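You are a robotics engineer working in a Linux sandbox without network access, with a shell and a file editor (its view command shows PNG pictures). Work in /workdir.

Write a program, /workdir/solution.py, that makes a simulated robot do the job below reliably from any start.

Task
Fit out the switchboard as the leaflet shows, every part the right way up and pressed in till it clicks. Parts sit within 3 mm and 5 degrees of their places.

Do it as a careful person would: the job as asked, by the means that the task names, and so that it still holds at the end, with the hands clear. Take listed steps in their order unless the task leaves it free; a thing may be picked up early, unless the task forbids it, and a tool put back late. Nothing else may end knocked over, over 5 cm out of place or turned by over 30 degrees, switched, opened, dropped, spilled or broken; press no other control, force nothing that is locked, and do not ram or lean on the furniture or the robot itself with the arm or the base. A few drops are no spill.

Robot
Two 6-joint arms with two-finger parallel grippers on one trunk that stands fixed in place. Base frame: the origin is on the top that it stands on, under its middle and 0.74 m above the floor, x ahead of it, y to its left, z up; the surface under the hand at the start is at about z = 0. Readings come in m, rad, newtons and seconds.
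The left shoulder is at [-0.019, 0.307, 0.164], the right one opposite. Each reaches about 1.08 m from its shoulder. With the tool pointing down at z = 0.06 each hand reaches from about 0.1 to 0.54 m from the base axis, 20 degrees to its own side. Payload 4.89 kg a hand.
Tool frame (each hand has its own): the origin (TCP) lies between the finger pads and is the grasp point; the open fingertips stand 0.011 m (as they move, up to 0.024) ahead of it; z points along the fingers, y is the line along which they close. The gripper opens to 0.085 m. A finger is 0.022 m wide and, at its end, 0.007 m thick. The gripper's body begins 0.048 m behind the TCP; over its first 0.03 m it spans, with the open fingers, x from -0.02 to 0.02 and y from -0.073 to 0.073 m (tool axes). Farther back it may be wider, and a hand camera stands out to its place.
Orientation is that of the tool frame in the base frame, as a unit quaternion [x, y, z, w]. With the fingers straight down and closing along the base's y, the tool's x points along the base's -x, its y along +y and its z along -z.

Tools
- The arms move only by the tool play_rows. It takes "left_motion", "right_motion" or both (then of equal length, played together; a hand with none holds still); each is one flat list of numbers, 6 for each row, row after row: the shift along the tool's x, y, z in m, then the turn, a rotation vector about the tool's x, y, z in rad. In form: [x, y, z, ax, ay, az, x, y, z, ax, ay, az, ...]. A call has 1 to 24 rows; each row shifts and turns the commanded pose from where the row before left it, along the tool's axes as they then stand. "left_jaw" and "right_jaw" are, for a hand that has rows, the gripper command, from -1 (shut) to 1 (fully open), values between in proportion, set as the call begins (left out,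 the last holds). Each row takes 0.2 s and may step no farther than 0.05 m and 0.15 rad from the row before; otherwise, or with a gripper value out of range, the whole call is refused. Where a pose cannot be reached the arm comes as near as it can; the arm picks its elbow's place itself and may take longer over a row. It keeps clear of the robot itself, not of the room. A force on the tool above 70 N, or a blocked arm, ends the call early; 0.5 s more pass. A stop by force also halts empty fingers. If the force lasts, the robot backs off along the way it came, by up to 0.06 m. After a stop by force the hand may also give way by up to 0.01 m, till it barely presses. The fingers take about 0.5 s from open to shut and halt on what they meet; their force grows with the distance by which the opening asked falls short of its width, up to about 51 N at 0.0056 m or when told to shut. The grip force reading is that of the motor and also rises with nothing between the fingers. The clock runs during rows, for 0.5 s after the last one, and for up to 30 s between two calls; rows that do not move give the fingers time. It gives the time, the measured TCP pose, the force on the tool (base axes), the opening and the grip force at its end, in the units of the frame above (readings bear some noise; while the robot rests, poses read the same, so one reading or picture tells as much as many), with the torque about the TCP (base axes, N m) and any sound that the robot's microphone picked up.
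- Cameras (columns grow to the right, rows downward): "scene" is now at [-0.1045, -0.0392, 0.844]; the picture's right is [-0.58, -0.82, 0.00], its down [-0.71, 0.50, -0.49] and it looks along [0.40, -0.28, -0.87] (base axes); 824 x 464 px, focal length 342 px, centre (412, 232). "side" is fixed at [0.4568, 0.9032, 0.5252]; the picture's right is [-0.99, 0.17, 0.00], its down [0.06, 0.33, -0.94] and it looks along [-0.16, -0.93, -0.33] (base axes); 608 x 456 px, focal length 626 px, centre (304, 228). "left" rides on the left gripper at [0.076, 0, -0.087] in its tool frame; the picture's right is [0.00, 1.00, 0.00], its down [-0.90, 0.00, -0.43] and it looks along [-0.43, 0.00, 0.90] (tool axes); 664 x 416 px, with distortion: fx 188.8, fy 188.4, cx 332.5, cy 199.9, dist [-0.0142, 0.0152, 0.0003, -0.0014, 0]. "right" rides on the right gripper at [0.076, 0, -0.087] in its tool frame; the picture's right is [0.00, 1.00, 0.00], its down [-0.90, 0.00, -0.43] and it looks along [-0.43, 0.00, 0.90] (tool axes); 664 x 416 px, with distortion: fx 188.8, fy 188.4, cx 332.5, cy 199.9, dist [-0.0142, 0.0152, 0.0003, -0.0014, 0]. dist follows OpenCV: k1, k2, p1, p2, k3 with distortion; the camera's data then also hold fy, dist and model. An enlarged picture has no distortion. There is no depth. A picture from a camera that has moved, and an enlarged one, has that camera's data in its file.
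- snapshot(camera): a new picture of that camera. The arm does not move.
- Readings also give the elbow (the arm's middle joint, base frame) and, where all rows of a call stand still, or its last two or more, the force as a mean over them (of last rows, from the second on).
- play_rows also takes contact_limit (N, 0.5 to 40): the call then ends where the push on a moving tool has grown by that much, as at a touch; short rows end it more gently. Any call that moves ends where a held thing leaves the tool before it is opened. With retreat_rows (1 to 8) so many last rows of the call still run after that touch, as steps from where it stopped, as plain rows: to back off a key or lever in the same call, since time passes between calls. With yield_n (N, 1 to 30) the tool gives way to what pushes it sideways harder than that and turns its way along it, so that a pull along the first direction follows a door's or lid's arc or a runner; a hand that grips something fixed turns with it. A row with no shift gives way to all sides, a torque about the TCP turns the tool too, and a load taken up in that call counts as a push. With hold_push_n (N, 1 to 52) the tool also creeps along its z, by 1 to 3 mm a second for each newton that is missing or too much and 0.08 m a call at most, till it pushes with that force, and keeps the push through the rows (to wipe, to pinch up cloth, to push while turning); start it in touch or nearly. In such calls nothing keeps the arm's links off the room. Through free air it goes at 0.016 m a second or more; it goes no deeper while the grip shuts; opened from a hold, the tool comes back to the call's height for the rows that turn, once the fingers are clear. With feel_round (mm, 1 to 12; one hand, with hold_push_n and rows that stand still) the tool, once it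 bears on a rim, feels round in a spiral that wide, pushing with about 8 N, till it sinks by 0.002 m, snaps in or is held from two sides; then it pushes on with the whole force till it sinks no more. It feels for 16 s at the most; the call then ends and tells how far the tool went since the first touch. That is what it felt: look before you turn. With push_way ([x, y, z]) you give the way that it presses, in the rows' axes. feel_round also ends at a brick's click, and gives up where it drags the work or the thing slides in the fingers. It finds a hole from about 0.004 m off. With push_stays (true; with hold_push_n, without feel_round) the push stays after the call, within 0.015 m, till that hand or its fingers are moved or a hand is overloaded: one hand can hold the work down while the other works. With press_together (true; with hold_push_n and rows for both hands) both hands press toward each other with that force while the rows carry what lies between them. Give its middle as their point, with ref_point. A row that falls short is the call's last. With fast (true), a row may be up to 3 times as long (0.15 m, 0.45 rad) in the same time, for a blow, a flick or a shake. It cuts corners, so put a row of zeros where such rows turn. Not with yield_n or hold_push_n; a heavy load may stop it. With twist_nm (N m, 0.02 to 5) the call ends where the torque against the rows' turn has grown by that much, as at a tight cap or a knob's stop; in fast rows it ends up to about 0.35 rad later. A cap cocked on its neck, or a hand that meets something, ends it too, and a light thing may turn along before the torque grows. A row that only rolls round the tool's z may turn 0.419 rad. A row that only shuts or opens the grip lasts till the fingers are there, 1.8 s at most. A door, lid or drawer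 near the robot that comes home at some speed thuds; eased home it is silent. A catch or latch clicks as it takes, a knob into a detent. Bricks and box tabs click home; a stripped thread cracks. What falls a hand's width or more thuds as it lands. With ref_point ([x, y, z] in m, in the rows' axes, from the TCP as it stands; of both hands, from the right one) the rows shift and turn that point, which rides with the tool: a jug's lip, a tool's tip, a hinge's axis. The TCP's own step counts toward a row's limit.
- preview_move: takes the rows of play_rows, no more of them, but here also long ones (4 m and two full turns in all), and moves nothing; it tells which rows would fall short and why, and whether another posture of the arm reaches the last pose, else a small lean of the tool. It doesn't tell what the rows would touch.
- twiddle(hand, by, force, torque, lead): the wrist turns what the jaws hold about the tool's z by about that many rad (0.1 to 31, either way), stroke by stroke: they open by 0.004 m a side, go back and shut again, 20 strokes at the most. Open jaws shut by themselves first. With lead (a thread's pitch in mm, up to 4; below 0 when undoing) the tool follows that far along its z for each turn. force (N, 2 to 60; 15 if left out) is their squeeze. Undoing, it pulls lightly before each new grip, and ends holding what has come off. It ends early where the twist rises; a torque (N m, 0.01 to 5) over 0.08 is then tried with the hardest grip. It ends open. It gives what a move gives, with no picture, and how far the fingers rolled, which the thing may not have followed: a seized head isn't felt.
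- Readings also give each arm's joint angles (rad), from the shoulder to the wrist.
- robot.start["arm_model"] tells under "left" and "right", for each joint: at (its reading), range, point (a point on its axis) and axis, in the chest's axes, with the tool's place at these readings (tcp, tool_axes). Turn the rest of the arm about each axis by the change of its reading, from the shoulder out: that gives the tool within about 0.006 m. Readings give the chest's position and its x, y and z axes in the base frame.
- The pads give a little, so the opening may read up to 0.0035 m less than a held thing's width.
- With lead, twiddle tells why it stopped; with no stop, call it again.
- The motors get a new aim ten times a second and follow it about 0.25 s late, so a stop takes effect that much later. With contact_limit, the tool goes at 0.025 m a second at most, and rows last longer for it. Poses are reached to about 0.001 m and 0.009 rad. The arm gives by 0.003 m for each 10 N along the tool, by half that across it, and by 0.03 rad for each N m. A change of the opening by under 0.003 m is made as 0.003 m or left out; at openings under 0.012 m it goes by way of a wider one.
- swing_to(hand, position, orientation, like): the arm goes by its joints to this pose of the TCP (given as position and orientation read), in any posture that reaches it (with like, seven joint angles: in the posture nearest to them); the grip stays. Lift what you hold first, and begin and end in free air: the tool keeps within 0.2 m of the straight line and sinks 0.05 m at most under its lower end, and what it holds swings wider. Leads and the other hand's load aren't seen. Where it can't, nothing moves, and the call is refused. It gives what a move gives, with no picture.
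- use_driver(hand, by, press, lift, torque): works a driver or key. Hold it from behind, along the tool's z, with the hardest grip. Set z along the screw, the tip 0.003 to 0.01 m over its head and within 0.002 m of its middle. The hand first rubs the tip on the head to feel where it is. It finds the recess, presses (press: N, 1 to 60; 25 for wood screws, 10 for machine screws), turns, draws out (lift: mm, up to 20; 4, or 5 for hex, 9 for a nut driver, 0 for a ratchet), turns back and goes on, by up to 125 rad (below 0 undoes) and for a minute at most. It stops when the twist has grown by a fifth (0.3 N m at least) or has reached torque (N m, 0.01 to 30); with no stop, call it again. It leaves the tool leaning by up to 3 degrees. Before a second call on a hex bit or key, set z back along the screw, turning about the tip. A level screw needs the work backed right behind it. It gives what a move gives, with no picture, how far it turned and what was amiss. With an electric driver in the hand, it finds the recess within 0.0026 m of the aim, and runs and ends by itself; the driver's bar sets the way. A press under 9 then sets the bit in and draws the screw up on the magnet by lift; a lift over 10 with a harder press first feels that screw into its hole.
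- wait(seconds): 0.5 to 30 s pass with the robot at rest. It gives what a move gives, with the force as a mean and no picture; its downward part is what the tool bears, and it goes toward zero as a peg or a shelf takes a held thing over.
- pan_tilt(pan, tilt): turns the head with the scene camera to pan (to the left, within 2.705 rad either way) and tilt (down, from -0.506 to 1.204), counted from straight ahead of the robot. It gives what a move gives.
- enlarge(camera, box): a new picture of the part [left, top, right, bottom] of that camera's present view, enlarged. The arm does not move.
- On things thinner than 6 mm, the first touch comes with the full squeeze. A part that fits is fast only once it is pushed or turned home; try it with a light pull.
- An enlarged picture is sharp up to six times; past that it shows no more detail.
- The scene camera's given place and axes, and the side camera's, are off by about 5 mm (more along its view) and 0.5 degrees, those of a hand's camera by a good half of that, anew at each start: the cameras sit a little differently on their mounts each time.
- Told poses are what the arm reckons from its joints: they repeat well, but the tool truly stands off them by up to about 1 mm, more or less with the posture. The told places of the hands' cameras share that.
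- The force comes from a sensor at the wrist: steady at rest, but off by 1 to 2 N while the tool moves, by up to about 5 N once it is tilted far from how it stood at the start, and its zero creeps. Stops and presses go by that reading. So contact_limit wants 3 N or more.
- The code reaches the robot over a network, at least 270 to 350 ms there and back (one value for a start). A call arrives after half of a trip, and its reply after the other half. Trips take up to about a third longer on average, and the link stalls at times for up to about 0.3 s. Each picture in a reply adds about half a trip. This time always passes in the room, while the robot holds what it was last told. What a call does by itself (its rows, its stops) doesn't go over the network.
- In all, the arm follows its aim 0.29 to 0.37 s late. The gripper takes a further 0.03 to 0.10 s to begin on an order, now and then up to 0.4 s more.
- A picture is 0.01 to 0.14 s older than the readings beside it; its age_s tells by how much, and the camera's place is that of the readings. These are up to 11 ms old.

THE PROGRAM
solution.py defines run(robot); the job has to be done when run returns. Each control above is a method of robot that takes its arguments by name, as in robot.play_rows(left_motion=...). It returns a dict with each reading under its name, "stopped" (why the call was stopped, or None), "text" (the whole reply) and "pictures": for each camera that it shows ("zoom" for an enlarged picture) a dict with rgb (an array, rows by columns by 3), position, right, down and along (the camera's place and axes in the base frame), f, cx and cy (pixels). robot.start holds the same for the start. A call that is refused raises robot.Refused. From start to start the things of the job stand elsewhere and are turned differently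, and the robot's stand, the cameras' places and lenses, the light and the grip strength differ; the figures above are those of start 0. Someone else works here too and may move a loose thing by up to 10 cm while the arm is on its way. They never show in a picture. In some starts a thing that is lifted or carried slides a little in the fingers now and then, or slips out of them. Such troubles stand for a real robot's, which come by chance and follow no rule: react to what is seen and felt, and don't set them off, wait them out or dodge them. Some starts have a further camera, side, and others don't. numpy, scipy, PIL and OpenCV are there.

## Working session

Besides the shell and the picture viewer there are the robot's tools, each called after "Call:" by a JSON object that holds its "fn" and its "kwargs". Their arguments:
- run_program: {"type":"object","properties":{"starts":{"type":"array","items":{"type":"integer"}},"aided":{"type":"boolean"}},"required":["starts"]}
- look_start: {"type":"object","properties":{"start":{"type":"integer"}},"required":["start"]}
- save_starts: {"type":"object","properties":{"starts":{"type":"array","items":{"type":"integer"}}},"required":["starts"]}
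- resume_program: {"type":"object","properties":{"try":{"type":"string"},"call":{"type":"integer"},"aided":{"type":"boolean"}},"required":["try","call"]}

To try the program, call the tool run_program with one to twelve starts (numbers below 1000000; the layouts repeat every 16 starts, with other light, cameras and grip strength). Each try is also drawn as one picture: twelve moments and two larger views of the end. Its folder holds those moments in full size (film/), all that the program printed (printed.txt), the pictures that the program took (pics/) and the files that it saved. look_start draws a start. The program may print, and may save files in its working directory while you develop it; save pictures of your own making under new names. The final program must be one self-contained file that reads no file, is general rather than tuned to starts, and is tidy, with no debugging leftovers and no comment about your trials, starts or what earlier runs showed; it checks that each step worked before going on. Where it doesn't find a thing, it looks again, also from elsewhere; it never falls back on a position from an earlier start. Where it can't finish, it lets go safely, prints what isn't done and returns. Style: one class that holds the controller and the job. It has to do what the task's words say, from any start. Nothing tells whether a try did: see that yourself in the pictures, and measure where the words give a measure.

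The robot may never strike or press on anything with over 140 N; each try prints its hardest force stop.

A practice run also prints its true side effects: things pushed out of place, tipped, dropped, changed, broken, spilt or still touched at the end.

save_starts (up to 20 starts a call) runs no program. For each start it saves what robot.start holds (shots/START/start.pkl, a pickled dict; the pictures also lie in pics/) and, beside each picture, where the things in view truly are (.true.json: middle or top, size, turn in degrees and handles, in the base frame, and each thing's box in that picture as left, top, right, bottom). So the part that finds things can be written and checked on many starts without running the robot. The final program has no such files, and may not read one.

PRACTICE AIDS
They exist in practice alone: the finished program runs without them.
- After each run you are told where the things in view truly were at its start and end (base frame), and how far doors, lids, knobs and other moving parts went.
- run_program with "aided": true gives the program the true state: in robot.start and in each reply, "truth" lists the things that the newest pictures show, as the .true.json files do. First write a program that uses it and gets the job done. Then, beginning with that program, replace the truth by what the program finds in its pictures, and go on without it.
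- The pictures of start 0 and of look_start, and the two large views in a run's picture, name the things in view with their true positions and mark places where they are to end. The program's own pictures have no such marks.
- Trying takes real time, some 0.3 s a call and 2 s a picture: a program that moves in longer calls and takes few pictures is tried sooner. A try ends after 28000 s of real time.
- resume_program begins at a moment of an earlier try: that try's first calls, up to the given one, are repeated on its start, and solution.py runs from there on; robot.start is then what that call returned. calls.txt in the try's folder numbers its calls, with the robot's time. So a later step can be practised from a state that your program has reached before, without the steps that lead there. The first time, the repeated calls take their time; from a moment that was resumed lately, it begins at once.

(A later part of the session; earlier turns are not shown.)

```bash
cd /workdir/dev; cat job.py
```

```text
# ------------------------------------------------------------------ the job

# The box and its board, the plugs' rest, the leaflet and the wall on the right, in the box's frame.
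FIXTURES = np.array([*KINDS['box'].inner, block(0, 0, 280, 176, 0, 10), block(0, 114, 168, 40, 0, REST_TOP),
                     block(0, 300, 400, 200, 0, 300), block(700, 0, 200, 2000, 0, 1000)])
GIVE = 0.45 * MM
SWEEPS = ((0.3, np.pi / 2, (-0.88, -0.66, -0.44, -0.22, 0.0)), (0.33, -np.pi / 2, (-0.78, -0.55, -0.33, -0.11)))
LEFT_PARK = (0.35, 0.38, 0.42)
TRIES = 10
HARDEST_PRESS = 50


def require(condition, trouble):
    if not condition:
        raise RuntimeError(trouble)


class SwitchboardFitter:
    """Fits out the switchboard with the right hand, guided by that hand's camera."""

    def __init__(self, robot):
        self.robot = robot
        self.state = robot.start
        self.drift = np.zeros(3)
        self.aim = self.told_pose()
        self.mount = TOLD_MOUNT
        self.tint = self.box = self.held = None
        self.steps, self.fitted, self.things = leaflet(), [], []
        self.placed = self.snapped = False

    # ---- the job

    def fit_out(self):
        try:
            self.set_up()
            for step in self.steps:
                self.fit(step)
        except (RuntimeError, LookupError, self.robot.Refused) as trouble:
            print(f'Giving up: {trouble}.')
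        self.withdraw()
        undone = [step.name for step in self.steps[len(self.fitted):]]
        print('Not fitted: ' + ', '.join(undone) if undone else 'Every part is fitted and has snapped in.')

    def set_up(self):
        """Clear the left hand away, find the box, calibrate the camera on it and find the parts."""
        self.park_left()
        self.move(raised(self.aim, max(0.34 - self.aim[2, 3], 0.01)))
        for sweep in SWEEPS:
            views = self.sweep(*sweep)
            self.tint = table_tint(views)
            boxes = find_things(views, self.tint, ['box'])
            if boxes:
                break
        require(boxes, 'the box is nowhere to be seen')
        box = boxes[0].pose @ flat(0, 0, 0, np.pi * (boxes[0].pose[0, 1] < 0))
        close = [view for view in views if abs(view.tool[1, 3] - box[1, 3]) < 0.2]
        for heading, lean, offset, height in ((270, 0, (0.04, 0.02), 0.2), (180, 25, (0.03, 0), 0.19),
                                              (90, 0, (0.04, -0.02), 0.17)):
            self.travel(pointing_down((*(box[:2, 3] + offset), height), np.radians(heading), np.radians(lean)))
            close.append(self.look(surroundings(KINDS['box'], box, 25 * MM)))
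        self.mount, self.box, state = solve_mount(close, box, self.mount)
        self.note('mount', state[:11] * 1e3, state[11:] * 1e3, 'box', twist(self.box) * 1e3)
        for view in close: self.show('box', view, (KINDS['box'], self.box))
        for view in views:
            view.pose = view.tool @ self.mount
        self.take_stock(views)

    def fit(self, step):
        goal = self.box @ rigid(step.shift)
        for _ in range(TRIES):
            self.note('==', len(self.fitted), step.name)
            try:
                if not (self.held or self.placed):
                    self.fetch(step.name, goal)
                if self.held:
                    self.insert(step, goal)
                self.press_home(step, goal)
                self.fitted.append(step)
                self.save(f'{len(self.fitted):02d}')
                return
            except RuntimeError as trouble:
                print(f'{step.name}: {trouble}.')
                self.note('TROUBLE', trouble)
                self.recover()
        raise RuntimeError(f'the {step.name} would not go in')

    def recover(self):
        """Get the hand clear after a mishap, and put down what it can't fit as it holds it."""
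        self.play([self.aim], may_stop=True)
        if self.held and self.state['right_opening'] < self.held.grip.width / 2:
            self.held, self.things = None, []
        if not self.held:
            self.play([self.aim], max(self.state['right_opening'] + 6 * MM, 0.02), may_stop=True)
        self.shift((0, 0, max(self.travel_height(self.aim) - self.aim[2, 3], 0)), may_stop=True)
        if self.held:
            self.held.mishaps += 1
            if self.held.mishaps > 2:
                self.set_down(self.held.origin)

    def withdraw(self):
        try:
            if self.held:
                self.set_down(self.held.origin)
            self.travel(pointing_down((0.3, -0.15, 0.3), np.pi), FULL_OPENING)
        except (RuntimeError, self.robot.Refused) as trouble:
            print(f'While withdrawing: {trouble}.')
            self.play([self.aim], FULL_OPENING, may_stop=True)
            self.shift((0, 0, 0.08), may_stop=True)

    # ---- moving

    def told_pose(self, hand='right'):
        turn = Rotation.from_quat(self.state[hand + '_orientation']).as_rotvec()
        return rigid(self.state[hand + '_position'] + self.drift, turn)

    def play(self, poses, opening=None, may_stop=False, **options):
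        """Take the right hand through these poses. Tells whether it got there, where a stop is allowed."""
        if opening is not None:
            options['right_jaw'] = float(np.clip(2 * opening / FULL_OPENING - 1, -1, 1))
        for first in range(0, len(poses), 24):
            batch = poses[first:first + 24]
            self.state = self.robot.play_rows(right_motion=rows_between([self.aim, *batch]), **options)
            self.snapped |= 'snap' in self.state['text']
            told, stopped = self.told_pose(), self.state['stopped'] or ''
            miss = twist(inverse(batch[-1]) @ told)
            self.note('play', len(batch), options, 'miss', miss * 1e3, 'F', self.state['right_ft_force'], 'open', self.state['right_opening'], self.state['text'].split('head pan')[-1].partition('\n')[2].replace('\n', ' | '))
            give = np.linalg.norm(self.state['right_ft_force']) * GIVE
            self.aim = batch[-1]
            if stopped or np.linalg.norm(miss[:3]) > 3 * MM + give or np.linalg.norm(miss[3:]) > 0.025 + 5 * give:
                self.note('TEXT', stopped, '|', self.state['text'].split('time')[0][:300])
                self.aim = told
                if "row's line" in stopped:
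                    nearest = min(batch, key=lambda pose: np.linalg.norm(pose[:3, 3] - told[:3, 3]))
                    self.aim = rigid(told[:3, 3] - nearest[:3, 3]) @ nearest
                require(may_stop, 'the hand was stopped' if stopped else 'the hand fell short')
                return False
        return True

    def shift(self, way, stride=0.045, **options):
        return self.play(straight(self.aim, rigid(way) @ self.aim, stride), **options)

    def move(self, target, **options):
        return self.play(straight(self.aim, target), **options)

    def travel(self, target, opening=None):
        """Go to a pose over everything on the table."""
        if not self.play(route(self.aim, target, self.travel_height(target)), opening, may_stop=True):
            require(not self.state['stopped'], 'the hand was stopped on its way')
            self.play(route(self.aim, target, self.travel_height(target)))

    def travel_height(self, target):
        """The height at which the hand, and what it holds, clears everything on the table."""
        points = hand_points(FULL_OPENING / 2)
        if self.held:
            points = np.vstack([points, surroundings(self.held.kind, self.held.pose, 0)])
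        hang = -min((points @ pose[2, :3]).min() for pose in (self.aim, target))
        return max([0.07] + [step.shift[2] + step.kind.size[2] for step in self.fitted]) + hang + 0.012

    def park_left(self):
        start = self.told_pose('left')
        up = raised(start, LEFT_PARK[2] - start[2, 3])
        poses = [start, *straight(start, up), *straight(up, rigid(LEFT_PARK - up[:3, 3]) @ up)]
        for first in range(0, len(poses) - 1, 24):
            self.state = self.robot.play_rows(left_motion=rows_between(poses[first:first + 25]))

    def in_reach(self, target):
        way = route(self.aim, target, self.travel_height(target))
        way = way[::-int(np.ceil(len(way) / 24))][::-1]
        text = self.robot.preview_move(right_motion=rows_between([self.aim, *way]))['text']
        if 'short' in text: self.note('preview', text[:250])
        return 'short' not in text

    # ---- looking

    def look(self, points=None):
        """An enlarged picture from the hand camera that holds these points, or all that lies ahead."""
        box = (166, 15, 498, 223)
        if points is not None:
            pixels = project(Record(pose=self.aim @ self.mount, f=188.8, centre=(332, 200)), points)
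            low, high = np.maximum(pixels.min(0), (90, 0)), np.minimum(pixels.max(0), (574, 330))
            half = np.array([1.6, 1]) * max((high - low)[0] / 3.2, (high - low)[1] / 2, 40)
            middle = np.clip((low + high) / 2, half, (664, 416) - half)
            box = np.r_[middle - half, middle + half]
        picture = self.robot.enlarge(camera='right', box=[int(round(side)) for side in box])['pictures']['zoom']
        axes = Rotation.from_matrix(np.c_[picture['right'], picture['down'], picture['along']])
        tool = rigid(picture['position'], axes.as_rotvec()) @ inverse(TOLD_MOUNT)
        tool[:3, 3] = (tool[:3, 3] + self.state['right_position']) / 2 + self.drift
        if np.linalg.norm(twist(inverse(self.aim) @ tool)[3:]) > 0.012:
            self.aim = tool
        self.aim = rigid(tool[:3, 3] - self.aim[:3, 3]) @ self.aim
        return Record(image=cv2.GaussianBlur(picture['rgb'].astype(np.float32), (0, 0), 0.8), f=picture['f'],
                      centre=np.array([picture['cx'], picture['cy']]), tool=tool, pose=tool @ self.mount,
                      solids=[(tool, finger_boxes(self.state['right_opening']))])

    def sweep(self, x, heading, line):
        views = []
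        for y in line if self.aim[1, 3] < ARM_BASE[1] else line[::-1]:
            self.travel(pointing_down((x, y, 0.3), heading), FULL_OPENING)
            views.append(self.look())
            self.show('sweep', views[-1])
        return views

    def take_stock(self, views):
        """Find the parts that are not fitted yet."""
        names = [step.name for step in self.steps[len(self.fitted):]]
        board = [(self.box, block(0, 0, 244, 144, 0, 66)[None])]
        self.things = find_things(views, self.tint, names, board)
        for thing in self.things:
            kind = KINDS[thing.name]
            if kind.turns == 1:
                turn = yaw_of(inverse(thing.pose) @ self.box)
                thing.pose = thing.pose @ flat(0, 0, 0, turn - wrap(turn, np.pi) * (kind.family != 'knob'))
        for thing in self.things: self.note('found', thing.name, thing.pose[:3, 3] * 1e3, round(np.degrees(yaw_of(thing.pose))), round(thing.merit, 2))
        self.note('stock', len(self.things), 'of', len(names))

    def find(self, name):
        """The loose parts of a kind; where none is known, the table is looked over again."""
        views = []
        for sweep in SWEEPS:
            if all(thing.name != name for thing in self.things):
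                views += self.sweep(*sweep)
                self.take_stock(views)
        things = [thing for thing in self.things if thing.name == name]
        if not things:
            raise LookupError(f'no {name} is to be seen')
        return things

    def anchor(self, view, solids=()):
        """Shift a view, and the hand's reckoned place, so that the switchboard lies where it is known to."""
        board = assembly(self.fitted)
        moves = move_grid(*[(way, 2.4 * MM, 0.4 * MM) for way in (SHIFT_X, SHIFT_Y, SHIFT_Z)])
        starts = [self.box, *search_poses(view, board, self.box, solids, moves, most=2)]
        fit = max((refine_pose([view], board, start, [1 * MM] * 3 + [1e-4] * 3, solids, (1.1, 0.8, 0.6, 0.4), self.box)
                   for start in starts), key=lambda fit: fit.support)
        drift = np.clip(self.drift + (self.box - fit.pose)[:3, 3] * (fit.support > 0.35), -3 * MM, 3 * MM)
        back, self.drift = rigid(drift - self.drift), drift
        self.note('anchor', back[:3, 3] * 1e3, drift * 1e3, round(fit.support, 2), round(fit.count))
        view.pose, view.tool, self.aim = back @ view.pose, back @ view.tool, back @ self.aim
        view.solids = [(back @ pose, boxes) for pose, boxes in view.solids]

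    def sight_held(self, *others):
        """Measure how the held part lies in the fingers, in a picture that also shows its other poses."""
        held = self.held
        require(self.state['right_opening'] > held.grip.width / 2, 'it slipped out of the fingers')

        def look():
            poses = (self.aim @ held.pose, *others)
            return self.look(np.vstack([surroundings(held.kind, pose, 20 * MM) for pose in poses]))

        view = look()
        fit = fit_held([view], held)
        if fit.support < held.support - 0.08:
            self.note('doubt', round(fit.support, 2))
            self.shift((0.008, 0.008, 0.012))
            aside = look()
            self.show('aside', aside)
            self.shift((-0.008, -0.008, -0.012))
            view = look()
            fit = fit_held([view, aside], held, widely=True)
        self.note('held', twist(held.grip.pose @ fit.pose) * 1e3, round(fit.support, 2), round(fit.count))
        if not others: self.show('held', view, (held.kind, view.tool @ fit.pose))
        require(fit.support > 0.35, 'it is not seen to lie well in the fingers')
        held.pose, held.support = fit.pose, fit.support
        return view

    def sight_over(self, goal):
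        """Where the held part is, by a picture that shows it together with the switchboard."""
        view = self.sight_held(goal)
        self.anchor(view, [(view.tool @ self.held.pose, self.held.kind.inner)])
        self.show('align', view, (self.held.kind, view.tool @ self.held.pose), (assembly(self.fitted), self.box))
        self.note('at', twist(inverse(goal) @ view.tool @ self.held.pose) * 1e3)
        return view.tool @ self.held.pose

    def sight_loose(self, step, goal):
        """The fit of a part that was let go in its seat."""
        view = self.look(surroundings(step.kind, goal, 25 * MM))
        self.anchor(view, [(goal, step.kind.inner)])
        fits = [refine_pose([view], step.kind, raised(goal, height * MM), [1.5 * MM] * 2 + [3 * MM] + [0.03] * 3,
                            reaches=(2, 1.5, 1, 0.7, 0.5)) for height in (1, 4, 7)]
        fit = max(fits, key=lambda fit: fit.support)
        self.show('loose', view, (step.kind, fit.pose))
        self.note('loose', twist(inverse(goal) @ fit.pose) * 1e3, [round(f.support, 2) for f in fits], likeness(view, step.kind, fit.pose))
        return fit

    # ---- planning

    def obstacles(self, without=None):
        return ([(self.box, FIXTURES)] + [(self.box @ rigid(step.shift), step.kind.inner) for step in self.fitted]
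                + [bounds(thing) for thing in self.things if thing is not without])

    def shortfall(self, tool, opening, margin, without=None):
        """How far above this pose the hand has to stay to keep clear of everything."""
        return max(0, margin - headroom(apply(tool, hand_points(opening)), self.obstacles(without), margin))

    def grip_options(self, things, goal):
        """Ways to take one of the things that also serve to fit it, the best first."""
        options = []
        for grip in grips_for(things[0].name):
            place = goal @ grip.pose
            if arm_margin(place) < -0.02:
                continue
            gap = self.shortfall(place, grip.width + 4 * MM, 0.7 * MM)
            place = raised(place, gap)
            for thing in things:
                grasp = thing.pose @ grip.pose
                margin = min(column_margin(grasp, 0.125), column_margin(place, 0.125))
                turn = winding(grasp, place)
                if gap > 0.015 or margin < 0 or turn > np.pi and KINDS[thing.name].family == 'plate':
                    continue
                if not self.shortfall(grasp, grip.width + 9 * MM, 2 * MM, thing):
                    cost = grip.cost + gap / 0.005 + max(0, 0.018 - margin) / 0.003 + turn / 4
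                    options.append(Record(thing=thing, grip=grip, poses=(grasp, place), cost=cost))
        return sorted(options, key=lambda option: option.cost)

    def staging_options(self, things):
        """Ways to take one of the things and stand it on a free spot within easy reach, the best first."""
        takes = []
        for grip in grips_for(things[0].name):
            for thing in things:
                grasp = thing.pose @ grip.pose
                margin = column_margin(grasp, 0.125)
                if margin > 0 and not self.shortfall(grasp, grip.width + 9 * MM, 2 * MM, thing):
                    takes.append((grip.cost + max(0, 0.018 - margin) / 0.003, thing, grip))
        spots = [self.box @ flat(x, y, 0) for x in (-0.3, -0.25, -0.2, 0.2, 0.25, 0.3) for y in (0.03, 0.07, 0.11)]
        spots = [spot for spot in spots if headroom(spot[None, :3, 3], self.obstacles(), 0.05) > -MM]
        options = []
        for cost, thing, grip in sorted(takes, key=lambda take: take[0])[:8]:
            for spot in sorted(spots, key=lambda spot: np.linalg.norm(spot[:2, 3] - thing.pose[:2, 3])):
                place = spot @ grip.pose
                if column_margin(place, 0.125) > 0.015 and not self.shortfall(place, grip.width + 9 * MM, 2 * MM):
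                    options.append(Record(thing=thing, grip=grip, spot=spot, poses=(thing.pose @ grip.pose, place)))
                    break
        return options

    def first_in_reach(self, options):
        for option in options[:8]:
            if all(self.in_reach(outward(pose, -4 * MM)) for pose in option.poses):
                return option
        return None

    # ---- handling

    def fetch(self, name, goal):
        """Take a part of this kind in a grip that serves to fit it, by way of a free spot if need be."""
        for _ in range(4):
            things = self.find(name)
            option = self.first_in_reach(self.grip_options(things, goal))
            if option:
                self.pick(option.thing, option.grip)
                return
            option = self.first_in_reach(self.staging_options(things))
            require(option, 'it lies out of reach')
            self.note('staging')
            self.pick(option.thing, option.grip)
            self.set_down(option.spot)
        raise RuntimeError('no grip serves to fit it')

    def pick(self, thing, grip):
        kind = KINDS[thing.name]
        self.travel(raised(thing.pose @ grip.pose, 0.05), grip.width + 9 * MM)
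        view = self.look(surroundings(kind, thing.pose, 20 * MM))
        fit = fit_level([view], kind, thing.pose, 6 * MM, 0.08, lift=1.2 * MM)
        alike = likeness(view, kind, fit.pose) if len(kind.marks) > 1 else None
        self.note('pick', thing.name, grip.label, twist(inverse(thing.pose) @ fit.pose) * 1e3, fit.support, alike)
        self.show('pick', view, (kind, fit.pose))
        others, self.things = [other for other in self.things if other is not thing], []
        require(fit.support > 0.45 and (alike is None or alike > 0.2), 'it no longer lies where it was seen')
        self.move(fit.pose @ grip.pose, contact_limit=8)
        self.play([self.aim], 0)
        require(abs(self.state['right_opening'] - grip.width) < 3 * MM, 'the fingers did not close on it')
        self.things = others
        self.held = Record(name=thing.name, kind=kind, pose=inverse(grip.pose), grip=grip, origin=fit.pose,
                           support=0.68, mishaps=0)
        self.shift((0, 0, 0.05))
        self.sight_held()

    def let_go(self, clearance):
        self.play([self.aim], self.held.grip.width + clearance)
        self.held = None

    def set_down(self, spot):
        held = self.held
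        self.travel(raised(spot, 0.02) @ inverse(held.pose))
        self.sight_held()
        self.move(raised(spot, 0.006) @ inverse(held.pose))
        self.shift((0, 0, -0.007), 2 * MM, may_stop=True, contact_limit=4)
        self.let_go(9 * MM)
        self.things.append(Record(name=held.name, pose=spot))

    def carry(self, hover):
        """Bring the held part to a pose; plates go low and along the rows, under the arm's shoulder."""
        if self.held.kind.family != 'plate':
            self.travel(hover @ inverse(self.held.pose))
            return
        way = (hover - self.aim @ self.held.pose)[:3, 3]
        self.shift(way * EZ)
        self.move(rigid(-way * EY) @ hover @ inverse(self.held.pose))
        self.sight_held()
        self.move(rigid(-way * EY) @ hover @ inverse(self.held.pose))
        self.move(hover @ inverse(self.held.pose), contact_limit=6)

    def align(self, step, goal, hover):
        """Hang the held part at a hover pose, as square to its goal as the step wants; gives its pose there."""
        pose = self.sight_over(goal)
        for _ in range(8):
            if (np.abs(twist(inverse(goal) @ pose)[3:]) < step.squareness).all():
                break
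            tool = hover @ inverse(self.held.pose)
            self.play([*straight(self.aim, tool @ rigid(turn=(0, 0, 0.03))), tool])
            pose = self.sight_over(goal)
        return pose

    def insert(self, step, goal):
        """Lower the held part into its seat as far as the fingers can go, and let go of it."""
        hover = raised(goal, step.hover)
        if step.name == 'grid frame':
            hover = hover @ flat(-0.07, 0.012, 0)
        self.carry(hover)
        way = (goal - self.align(step, goal, hover))[:3, 3]
        gap = max(self.shortfall(goal @ inverse(self.held.pose), self.held.grip.width + 4 * MM, 0.7 * MM), 1.5 * MM)
        require(gap < step.catch + 2 * MM, 'it lies too deep in the fingers')
        self.snapped = False
        self.shift(way * (1, 1, 0))
        floor = self.aim[2, 3] + way[2]
        for _ in range(2):
            if self.shift((0, 0, floor + gap - self.aim[2, 3]), 2 * MM, may_stop=True, contact_limit=6):
                break
            require(self.state['right_opening'] > self.held.grip.width / 2, 'it slipped out of the fingers')
            if self.aim[2, 3] - floor < step.catch:
                break
        self.note('inserted', (self.aim[2, 3] - floor) * 1e3, 'gap', gap * 1e3)
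        require(self.aim[2, 3] - floor < max(gap + MM, step.catch), 'it caught on the way in')
        self.let_go(4 * MM)
        self.placed = True
        self.shift((0, 0, 0.03))

    def press_home(self, step, goal):
        """Press a part that stands in its seat until it snaps in."""
        for _ in range(3):
            if self.snapped:
                break
            fit = self.sight_loose(step, goal)
            offset = twist(inverse(goal) @ fit.pose)
            if fit.support < 0.4 or np.linalg.norm(offset[:2]) > 3 * MM or offset[2] > min(step.catch, 8 * MM):
                break
            self.press(apply(goal, step.spot), max(offset[2], 2 * MM), step.straddle)
        self.placed = False
        if not self.snapped:
            self.things = [thing for thing in self.things if thing.name != step.name]
            self.things.append(Record(name=step.name, pose=fit.pose))
            raise RuntimeError('it did not snap in')

    def press(self, point, proud, opening):
        """Press with the edge of the fingertips, harder and harder, on what stands proud of a point."""
        grip = make_grip((0, 0, 0), 270, 16, opening / MM)
        touch = rigid(point - self.box[:3, 3]) @ self.box @ grip.pose @ rigid((FINGER_WIDTH / 2, 0, 0))
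        self.travel(raised(touch, proud + 2 * MM), opening)
        while not self.snapped and self.state['right_ft_force'][2] < HARDEST_PRESS:
            depth = touch[2, 3] - self.told_pose()[2, 3]
            if depth > 4 * MM or not self.shift((0, 0, -3.9 * MM), MM, may_stop=True):
                break
        self.note('pressed', (self.told_pose()[2, 3] - touch[2, 3]) * 1e3, self.state['right_ft_force'], self.snapped)
        self.move(raised(touch, 0.03))
```

```bash
cd /workdir/dev; cat core.py parts.py
```

```text
from types import SimpleNamespace as Record

import cv2
import numpy as np
from scipy.optimize import least_squares
from scipy.spatial.transform import Rotation

MM = 0.001
EX, EY, EZ = np.eye(3)


# ---------------------------------------------------------------- geometry

def unit(v):
    return v / np.maximum(np.linalg.norm(v, axis=-1, keepdims=True), 1e-12)


def wrap(angle, period=2 * np.pi):
    return (angle + period / 2) % period - period / 2


def rigid(shift=(0, 0, 0), turn=(0, 0, 0)):
    """The 4 x 4 pose with this shift and this rotation vector."""
    pose = np.eye(4)
    pose[:3, :3] = cv2.Rodrigues(np.array(turn, float))[0]
    pose[:3, 3] = shift
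    return pose


def flat(x, y, z, yaw=0.0):
    return rigid((x, y, z), (0, 0, yaw))


def inverse(pose):
    back = np.eye(4)
    back[:3, :3] = pose[:3, :3].T
    back[:3, 3] = -pose[:3, :3].T @ pose[:3, 3]
    return back


def twist(pose):
    """Shift and rotation vector of a pose, as six numbers."""
    return np.r_[pose[:3, 3], Rotation.from_matrix(pose[:3, :3]).as_rotvec()]


def apply(pose, points):
    return np.asarray(points, float) @ pose[:3, :3].T + pose[:3, 3]


def yaw_of(pose):
    return np.arctan2(pose[1, 0], pose[0, 0])


def project(view, points):
    local = apply(inverse(view.pose), points)
    return view.f * local[..., :2] / np.maximum(local[..., 2:], 1e-3) + view.centre


def back_project(view, pixels, height):
    """Where the rays of these pixels meet the level plane at this height."""
    slopes = (np.asarray(pixels, float) - view.centre) / view.f
    rays = np.concatenate([slopes, np.ones_like(slopes[..., :1])], -1) @ view.pose[:3, :3].T
    eye = view.pose[:3, 3]
    return eye + rays * (height - eye[2]) / np.minimum(rays[..., 2:], -1e-3)


def sample(image, pixels):
    """Bilinear samples of an image at an (n, m, 2) array of pixels."""
    return cv2.remap(image, pixels.astype(np.float32), None, cv2.INTER_LINEAR,
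                     borderMode=cv2.BORDER_REPLICATE)


def hidden(points, eye, solids, grow=0.0):
    """Which points lie behind one of the solids, each a (pose, rows of low and high corner)."""
    result = np.zeros(len(points), bool)
    for pose, boxes in solids:
        back = inverse(pose)
        start = apply(back, points)[:, None]
        way = apply(back, eye) - start
        way[np.abs(way) < 1e-9] = 1e-9
        low, high = (boxes[:, :3] - grow - start) / way, (boxes[:, 3:] + grow - start) / way
        enter, leave = np.minimum(low, high).max(-1), np.maximum(low, high).min(-1)
        result |= ((enter < leave) & (leave > 0) & (enter < 1)).any(1)
    return result


# ------------------------------------------------------------- edge models
# An edge model is an array of samples. Each row holds a point, the edge's direction, the
# normals of the two faces that meet there, the radius that rounds it and the length it
# stands for. The builders take millimetres.

def edge(start, end, face, side, radius=0.0, step=2.0):
    start, end, face, side = (np.array(v, float) for v in (start, end, face, side))
    length = np.linalg.norm(end - start)
    count = max(1, int(length / step))
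    points = start + np.outer((np.arange(count) + 0.5) / count, end - start) - radius * (face + side)
    rest = np.r_[unit(end - start), face, side, radius * MM, length / count * MM]
    return np.c_[points * MM, np.tile(rest, (count, 1))]


def outline(x, y, width, length, z, face=1, inward=False, radius=0.0, corner=0.6, step=2.0):
    """The four level edges of a block's top (face 1) or bottom (-1), or of a window."""
    rows = []
    for side, along, reach, span in ((EX, EY, width, length), (EY, EX, length, width)):
        for sign in (1, -1):
            middle, half = np.array([x, y, z]) + sign * side * reach / 2, along * (span / 2 - corner)
            rows.append(edge(middle - half, middle + half, face * EZ,
                             -sign * side if inward else sign * side, radius, step))
    return np.vstack(rows)


def uprights(x, y, width, length, low, high, radius=0.0, step=2.0):
    return np.vstack([edge((x + i * width / 2, y + j * length / 2, low),
                           (x + i * width / 2, y + j * length / 2, high), i * EX, j * EY, radius, step)
                      for i in (1, -1) for j in (1, -1)])


def circle(x, y, z, radius, face=1):
    """The top (face 1) or bottom (-1) rim of an upright cylinder, or a painted dot."""
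    count = int(np.clip(4 * radius, 8, 40))
    angles = 2 * np.pi * np.arange(count) / count
    out = np.c_[np.cos(angles), np.sin(angles), np.zeros(count)]
    return np.c_[((x, y, z) + radius * out) * MM, np.cross(EZ, out), np.tile(face * EZ, (count, 1)), out,
                 np.zeros(count), np.full(count, min(2 * np.pi / count, 0.35) * radius * MM)]


def flanks(x, y, low, high, radius):
    """The two lines along which an upright cylinder is seen against its background."""
    ends, none = ((x, y, low), (x, y, high)), np.zeros(3)
    return np.vstack([edge(*ends, none, none, radius, 1.0), edge(*ends[::-1], none, none, radius, 1.0)])


def dome(z, radius):
    """The line along which the upper half of a ball is seen against its background."""
    rows = circle(0, 0, z, radius)
    rows[:, :3], rows[:, 6:12], rows[:, 12] = z * MM * EZ, np.r_[0, 0, 0, EZ], radius * MM
    return rows


def block(x, y, width, length, low, high):
    return np.array([x - width / 2, y - length / 2, low, x + width / 2, y + length / 2, high]) * MM


def visible_edges(view, model, pose, solids=()):
    """The samples of a model that a view shows: points in the model's frame, pixels, outward normals."""
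    eye = apply(inverse(pose), view.pose[:3, 3])
    points, along, face, side = (model.edges[:, i:i + 3] for i in (0, 3, 6, 9))
    sight = unit(eye - points)
    facing, siding = (face * sight).sum(1), (side * sight).sum(1)
    round_flank = ~face.any(1)
    across = unit(np.cross(along, sight))
    inward = (across * (face + side)).sum(1) < 0
    across[inward] *= -1
    along = np.where(inward[:, None], -along, along)
    crease = (facing > 0) & (siding > 0)
    points = points + model.edges[:, 12:13] * np.where(crease[:, None], unit(face + side), across)
    keep = np.where(round_flank, ~inward, (facing > 0.08) | (siding > 0.15))
    keep &= np.abs((along * sight).sum(1)) < 0.93
    keep &= ~(crease & (np.minimum(facing, siding) < 0.04))
    keep[keep] = ~hidden(points[keep] + sight[keep] * MM, eye, [(np.eye(4), model.inner)], -0.3 * MM)
    world = apply(pose, points)
    pixels = project(view, world)
    size = np.array(view.image.shape[1::-1])
    keep &= ((pixels > 4) & (pixels < size - 5)).all(1)
    keep[keep] = ~hidden(world[keep], view.pose[:3, 3], list(solids) + view.solids, 0.8 * MM)
    points, world, pixels = points[keep], world[keep], pixels[keep]
    stride = project(view, world + (along[keep] * model.edges[keep, 13:]) @ pose[:3, :3].T) - pixels
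    trust = np.where(crease[keep] & (model.edges[keep, 12] > 0), 0.25, 1.0)
    scale = view.f / apply(inverse(view.pose), world)[:, 2]
    return Record(points=points, pixels=pixels, stride=stride, trust=trust, scale=scale, keep=keep,
                  normal=unit(stride[:, ::-1] * (-1, 1)), pale=model.family == 'box')


def edge_strength(view, seen, reach):
    """Colour gradient across each seen edge sample, at each whole pixel within the reach.
    Of a pale model's edges, only those count that darken outward."""
    offsets = np.arange(-reach - 1, reach + 2)
    line = seen.pixels[:, None] + offsets[:, None] * seen.normal[:, None]
    profile = np.mean([sample(view.image, line + share * seen.stride[:, None])
                       for share in (-0.4, -0.2, 0, 0.2, 0.4)], 0)
    rise = profile[:, 2:] - profile[:, :-2]
    slope = np.linalg.norm(rise, axis=-1) * (rise.sum(-1) < 0 if seen.pale else 1)
    return slope * 100 / (profile[:, 1:-1].mean(-1) + 30)


def match_edges(view, model, pose, solids, reach):
    """Pair the model's visible samples with the picture's edges within the reach (metres)."""
    seen = visible_edges(view, model, pose, solids)
    if len(seen.points) == 0:
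        seen.found, seen.weight = seen.pixels, seen.trust
        return seen
    limit = np.maximum(reach * seen.scale, 1.5)
    span = int(limit.max()) + 2
    strength = edge_strength(view, seen, span)
    offsets = np.arange(-span + 1, span)
    left, middle, right = strength[:, :-2], strength[:, 1:-1], strength[:, 2:]
    peaks = (middle >= left) & (middle > right) & (np.abs(offsets) <= limit[:, None] + 0.5)
    merit = peaks * middle * np.exp(-(offsets / limit[:, None]) ** 2)
    best, rows = merit.argmax(1), np.arange(len(merit))
    left, middle, right = left[rows, best], middle[rows, best], right[rows, best]
    shift = offsets[best] + 0.5 * (left - right) / np.minimum(left - 2 * middle + right, -1e-6)
    clear = merit[rows, best] > 0
    seen.found = seen.pixels + np.where(clear, shift, 0)[:, None] * seen.normal
    seen.weight = clear * seen.trust * np.clip((middle - 2.5) / 6, 0, 1)
    return seen


def edge_errors(view, seen, pose):
    """Distance in metres of each matched sample from its edge in the picture."""
    return ((project(view, apply(pose, seen.points)) - seen.found) * seen.normal).sum(1) / seen.scale


def edge_slopes(view, seen, pose):
    """How each sample's distance changes with a small shift and turn in the model's frame."""
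    slopes = (seen.pixels - view.centre) / view.f
    push = np.c_[seen.normal, -(slopes * seen.normal).sum(1)] @ view.pose[:3, :3].T @ pose[:3, :3]
    return np.c_[push, np.cross(seen.points, push)]


def search_poses(view, model, pose, solids, moves, slack=0.15 * MM, most=1):
    """Of many small moves in the model's frame, take those that lay most edges on edges."""
    seen = visible_edges(view, model, pose, solids)
    if len(seen.points) < 8:
        return [pose]
    slopes = (edge_slopes(view, seen, pose).T * seen.scale).astype(np.float32)
    span = min(int(np.abs(moves[::len(moves) // 500 + 1] @ slopes).max()) + 2, 150)
    strength = np.tanh(np.maximum(edge_strength(view, seen, span) - 2, 0) / 12).astype(np.float32)
    strength = cv2.dilate(strength, np.ones((1, 2 * int(slack * np.median(seen.scale) + 0.5) + 1)))
    some = np.arange(0, len(strength), len(strength) // 300 + 1)
    scores = np.concatenate([
        strength[some, np.clip(batch.astype(np.float32) @ slopes[:, some] + span + 0.5, 0, 2 * span).astype(int)]
        @ seen.trust[some] for batch in np.array_split(moves, len(moves) // 4000 + 1)])
    best = []
    for move in moves[np.argsort(-scores)[:300]]:
        if len(best) < most and all(np.std((move - other) @ slopes / seen.scale) > 2 * slack for other in best):
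            best.append(move)
    return [pose @ rigid(move[:3], move[3:]) for move in best]


def search_pose(view, model, pose, solids, moves):
    return search_poses(view, model, pose, solids, moves)[0]


def move_grid(*ranges):
    """All combinations of moves; each range is (direction as six numbers, extent, step)."""
    steps = [np.arange(-round(extent / step), round(extent / step) + 1) * step for _, extent, step in ranges]
    amounts = np.stack(np.meshgrid(*steps), -1).reshape(-1, len(ranges))
    return amounts @ np.array([direction for direction, _, _ in ranges], float)


def refine_pose(views, model, pose, spread, solids=(), reaches=(0.9, 0.6, 0.4, 0.35), prior=None):
    """Fit a pose to the edges in the views; spread is the prior's deviation in the model's frame."""
    prior = pose if prior is None else prior
    stiffness = np.diag(1 / np.square(spread))
    support = count = 0
    for reach in reaches:
        matches = [(view, match_edges(view, model, pose, solids, reach * MM)) for view in views]
        matches = [(view, seen) for view, seen in matches if len(seen.points)]
        if not matches:
            return Record(pose=pose, support=0.0, count=0)
        weight = np.concatenate([seen.weight for _, seen in matches])
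        slopes = np.vstack([edge_slopes(view, seen, pose) for view, seen in matches])
        grain = np.concatenate([np.maximum(0.3 * reach * MM, 0.4 / seen.scale) for _, seen in matches])
        for _ in range(4):
            errors = np.concatenate([edge_errors(view, seen, pose) for view, seen in matches])
            robust = weight / (1 + (errors / grain) ** 2) / (3 * grain) ** 2
            step = np.linalg.solve(slopes.T * robust @ slopes + stiffness,
                                   -slopes.T @ (robust * errors) - stiffness @ twist(inverse(prior) @ pose))
            pose = pose @ rigid(step[:3], step[3:])
        count = sum(seen.trust.sum() for _, seen in matches)
        support = (weight * (np.abs(errors) < 2 * grain)).sum() / count
    return Record(pose=pose, support=support, count=count)


def rectify(view, pose, half_width, half_length, pitch):
    """The picture as it lies on the x-y plane of a pose: x to the right, y upward."""
    xs, ys = np.arange(-half_width, half_width, pitch), np.arange(half_length, -half_length, -pitch)
    grid = np.stack([*np.meshgrid(xs + pitch / 2, ys - pitch / 2), np.zeros((len(ys), len(xs)))], -1)
    return sample(view.image, project(view, apply(pose, grid)))


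# --------------------------------------------------------------- the parts
# A part's frame has its origin under its middle, x along the rows and y toward its top.
# A paint is the log of brightness, of red over green and of blue over green, less the table's.

PAINTS = {
    'table': (0, 0, 0), 'white': (0.75, 0.14, 0.04), 'cream': (0.65, 0.16, -0.07),
    'grey': (0.33, 0.12, 0.09), 'slate': (0.07, 0.1, 0.11), 'dark': (-0.45, 0.12, 0.09),
    'black': (-1.0, 0.12, 0.09), 'red': (0.0, 1.0, 0.02),
    'yellow': (0.31, 0.29, -0.8), 'green': (-0.18, -0.9, -0.67), 'blue': (0.07, -0.28, 0.52),
    'orange': (0.12, 0.62, -1.0), 'pink': (0.2, 0.49, 0.12),
}
UNIT = 22.37
ROW_Y = 30
FRAME_TOP = 14
FACE_LOW, FACE_TOP = 22, 30
PIN_LENGTH = 16
NO_EDGES = np.zeros((0, 14))


def dot(paint, x, y, z, radius):
    edges = circle(x, y, z, radius)
    return Record(paint=paint, corners=edges[:, :3], edges=edges)


def patch(paint, x, y, z, width, length, edges=None, **style):
    corners = np.array([(x + i * width / 2, y + j * length / 2, z)
                        for i, j in ((1, 1), (-1, 1), (-1, -1), (1, -1))]) * MM
    return Record(paint=paint, corners=corners,
                  edges=outline(x, y, width, length, z, **style) if edges is None else edges)


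def lettering(paint, y, width):
    return patch(paint, 0, y, FACE_TOP, width, 2, NO_EDGES)


def make_kind(family, size, marks, edges=(), inner=(), turns=2):
    """A kind of part. Its first mark is its face; turns is how many ways that outline fits."""
    return Record(family=family, size=np.array(size) * MM, marks=marks, turns=turns, inner=np.array(inner),
                  edges=np.vstack([mark.edges for mark in marks] + list(edges)))


def make_module(units, paint, marks, edges=(), inner=(), height=FACE_TOP):
    width = units * UNIT - 0.6
    body = width - 1.9
    edges = [*edges, outline(0, 0, width, 45, FACE_LOW, -1, radius=0.6),
             uprights(0, 0, width, 45, FACE_LOW + 1, FACE_TOP - 1, 0.6),
             uprights(0, 0, body, 38, 3.5, FACE_LOW - 1), outline(0, 0, body, 38, 3, -1)]
    inner = [*inner, block(0, 0, width, 45, FACE_LOW, FACE_TOP), block(0, 0, body, 38, 3, FACE_LOW)]
    face = patch(paint, 0, 0, FACE_TOP, width, 45, radius=0.6)
    return make_kind('module', (width, 45, height), [face, *marks], edges, inner, 2 * units)


def make_switch(paint, bar):
    paddle = [edge((side * 9.05, -19, 33.8), (side * 9.05, 19, 31.3), EZ, side * EX) for side in (1, -1)]
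    paddle.append(edge((-9, -19, 33.8), (9, -19, 33.8), EZ, -EY))
    return make_module(1, paint, [patch(bar, 0, 12.85, 31.7, 10, 3.6, corner=0.3, step=1)], paddle,
                       [block(0, y, 18.1, 9.5, FACE_TOP, 32.5 - y / 15) for y in (-14.25, -4.75, 4.75, 14.25)], 33.8)


def make_regulator(paint, dots, word):
    angles = np.radians(205 - 46 * np.arange(6))
    marks = [dot(dots, 17.25 * np.cos(angle), 17.25 * np.sin(angle), FACE_TOP, 1.2 + 0.25 * index)
             for index, angle in enumerate(angles)]
    return make_module(2, paint, [*marks, lettering('slate', -18.5, word)],
                       [circle(0, 0, 39, 3)], [block(0, 0, 5, 5, FACE_TOP, 39)], 40)


def make_socket(paint):
    return make_module(2, paint, [dot('dark', 0, 13, FACE_TOP, 3.7)] + [
        mark for side in (1, -1)
        for mark in (dot('dark', side * 8.2, 3, FACE_TOP, 2.35), dot('black', side * 9.5, -7, FACE_TOP, 2.9))])


def make_knob(paint, radius):
    return make_kind('knob', (2 * radius, 2 * radius, 16), [dot(paint, 0, 0, 14, radius)],
                     [circle(0, 0, 16, radius - 2), flanks(0, 0, 1, 13, radius), circle(0, 0, 0, radius, -1)],
                     [block(0, 0, 1.4 * radius, 1.4 * radius, 0, 14)], 1)


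def make_plug(paint, width, length, high, marks, edges=(), inner=(), height=None):
    return make_kind('plug', (width, length, height or high),
                     [patch(paint, 0, 0, high, width, length, radius=4.3, corner=4.3), *marks],
                     [uprights(0, 0, width, length, 4.3, high - 4.3, 4.3),
                      outline(0, 0, width, length, 0, -1, radius=4.3, corner=4.3), *edges],
                     [block(0, 0, width - 2.6, length - 2.6, 1.3, high - 1.3), *inner], 1)


def make_plate(paint, width, length, high, thick, windows, rail, marks=()):
    face = patch(paint, 0, 0, high, width, length, radius=0.5, corner=7, step=4)
    holes = [patch('table', x, y, high, wide, long, inward=True, step=4) for x, y, wide, long in windows]
    far, end = windows[0][1] + windows[0][3] / 2, max(x + wide / 2 for x, _, wide, _ in windows)
    bars = [(0, 0, width, rail)]
    for side in (1, -1):
        bars += [(0, side * (far + length / 2) / 2, width, length / 2 - far),
                 (side * (end + width / 2) / 2, 0, width / 2 - end, length)]
    lower = [outline(x, y, wide, long, high - thick, -1, inward=True, step=4) for x, y, wide, long in windows]
    return make_kind('plate', (width, length, high), [face, *holes, *marks], lower,
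                     [block(*bar, high - thick, high) for bar in bars], 2 if marks else 1)


def make_box():
    rim = patch('white', 0, 0, BOX_RIM, 244, 144, radius=0.9, corner=7, step=4)
    edges = [outline(0, 0, 244, 144, 8, -1, corner=7, step=4)]
    walls = [wall for side in (1, -1) for wall in (block(side * 120, 0, 4, 144, 0, BOX_RIM - 0.4),
                                                   block(0, side * 70, 244, 4, 0, BOX_RIM - 0.4))]
    return make_kind('box', (244, 144, BOX_RIM), [rim], edges, walls, 1)


def slots():
    """Each module of the leaflet, in its order, with its middle on the grid frame."""
    for y, row in ((ROW_Y, TOP_ROW), (-ROW_Y, BOTTOM_ROW)):
        left = -4.5 * UNIT
        for name in row:
            width = UNIT * round(KINDS[name].size[0] / MM / UNIT)
            yield name, left + width / 2, y
            left += width


def make_frame():
    windows = []
    for name, x, y in slots():
        half = KINDS[name].size[0] / MM / 2 - 0.45
        left, right = max(x - half, -99.6), min(x + half, 99.6)
        windows.append(((left + right) / 2, y, right - left, 39))
    arrow = Record(paint='yellow', edges=NO_EDGES,
                   corners=np.array([(-10, 54, FRAME_TOP), (10, 54, FRAME_TOP), (0, 66, FRAME_TOP)]) * MM)
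    return make_plate('slate', 240, 140, FRAME_TOP, 4, windows, 21, [arrow])


BOX_RIM = 54.2
TOP_ROW = ('pilot lamp', 'rocker switch', 'rocker switch', 'rocker switch', 'bell push',
           'fan regulator', 'dimmer')
BOTTOM_ROW = ('power switch', 'white socket', 'rocker switch', 'rocker switch', 'charging port',
              'power switch', 'grey socket')
KINDS = {
    'box': make_box(),
    'cover plate': make_plate('cream', 252, 152, 12, 6, [(0, y, 201.8, 46) for y in (ROW_Y, -ROW_Y)], 14),
    'rocker switch': make_switch('white', 'dark'),
    'power switch': make_switch('red', 'white'),
    'pilot lamp': make_module(1, 'white', [patch('green', 0, 7.5, 32.5, 15, 19, radius=1, corner=1),
                                           lettering('slate', -13, 16)],
                              inner=[block(0, 7.5, 14, 18, FACE_TOP, 32.3)], height=32.5),
    'bell push': make_module(1, 'yellow', [dot('dark', 0, -6, 33, 8), lettering('slate', 13, 15)], height=33),
    'charging port': make_module(1, 'dark', [patch('white', 0, 5, FACE_TOP, 14.2, 7.2, step=1),
                                             patch('blue', 0, 5, FACE_TOP, 12.2, 5.2, NO_EDGES),
                                             lettering('white', -12, 12)]),
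    'fan regulator': make_regulator('white', 'blue', 12),
    'dimmer': make_regulator('grey', 'orange', 18),
    'white socket': make_socket('white'),
    'grey socket': make_socket('grey'),
    'blue knob': make_knob('blue', 13.85),
    'orange knob': make_knob('orange', 11.9),
    'night light': make_plug('pink', 36, 34, 18.8, [patch('white', 0, 0, 26, 27, 27, NO_EDGES)],
                             [dome(27.5, 15), flanks(0, 0, 20, 27, 15), circle(0, 0, 18.8, 15, -1)],
                             [block(0, 0, *sides, 17, 33) for sides in ((21, 21), (27, 10), (10, 27))], 42.5),
    'phone adaptor': make_plug('dark', 35.6, 21.5, 42.3, [patch('white', 0, 0, 42.3, 13.4, 6, step=1),
                                                          patch('dark', 0, 0, 42.3, 11.4, 4, NO_EDGES)]),
}
KINDS['grid frame'] = make_frame()


def make_step(name, place, hover, catch, squareness=(20, 20, 12), spot=None, straddle=0):
    """A part's seat in the box, the heights over it to aim from and to let go at, how square it has to hang
    (mrad), where to press it and how wide to keep the fingers for that."""
    spot = (0, 0, KINDS[name].size[2] / MM) if spot is None else spot
    return Record(name=name, kind=KINDS[name], shift=np.array(place) * MM, hover=hover * MM, catch=catch * MM,
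                  squareness=np.array(squareness) / 1000, spot=np.array(spot) * MM, straddle=straddle * MM)


def leaflet():
    """The steps of the leaflet in their order."""
    steps = [make_step('grid frame', (0, 0, 44), 24, 4, (8, 5, 2.5))]
    faces = {}
    for name, x, y in slots():
        faces[name] = np.array([x, y, 36 + FACE_TOP])
        style = dict(spot=(0, 0, FACE_TOP), straddle=16) if name in ('fan regulator', 'dimmer') else {}
        steps.append(make_step(name, (x, y, 36), 37, 16, **style))
    return steps + [
        make_step('cover plate', (0, 0, 52), 28, 13, (12, 8, 2.5), (0, 3.5, 12)),
        make_step('blue knob', faces['fan regulator'] + (0, 0, 1), 22, 4, (20, 20, 999)),
        make_step('orange knob', faces['dimmer'] + (0, 0, 1), 22, 4, (20, 20, 999)),
        make_step('phone adaptor', faces['grey socket'] + (0, -7, 0), 28, 7),
        make_step('night light', faces['white socket'] + (0, -7, 0), 28, 7, spot=(0, 5, 43))]
```

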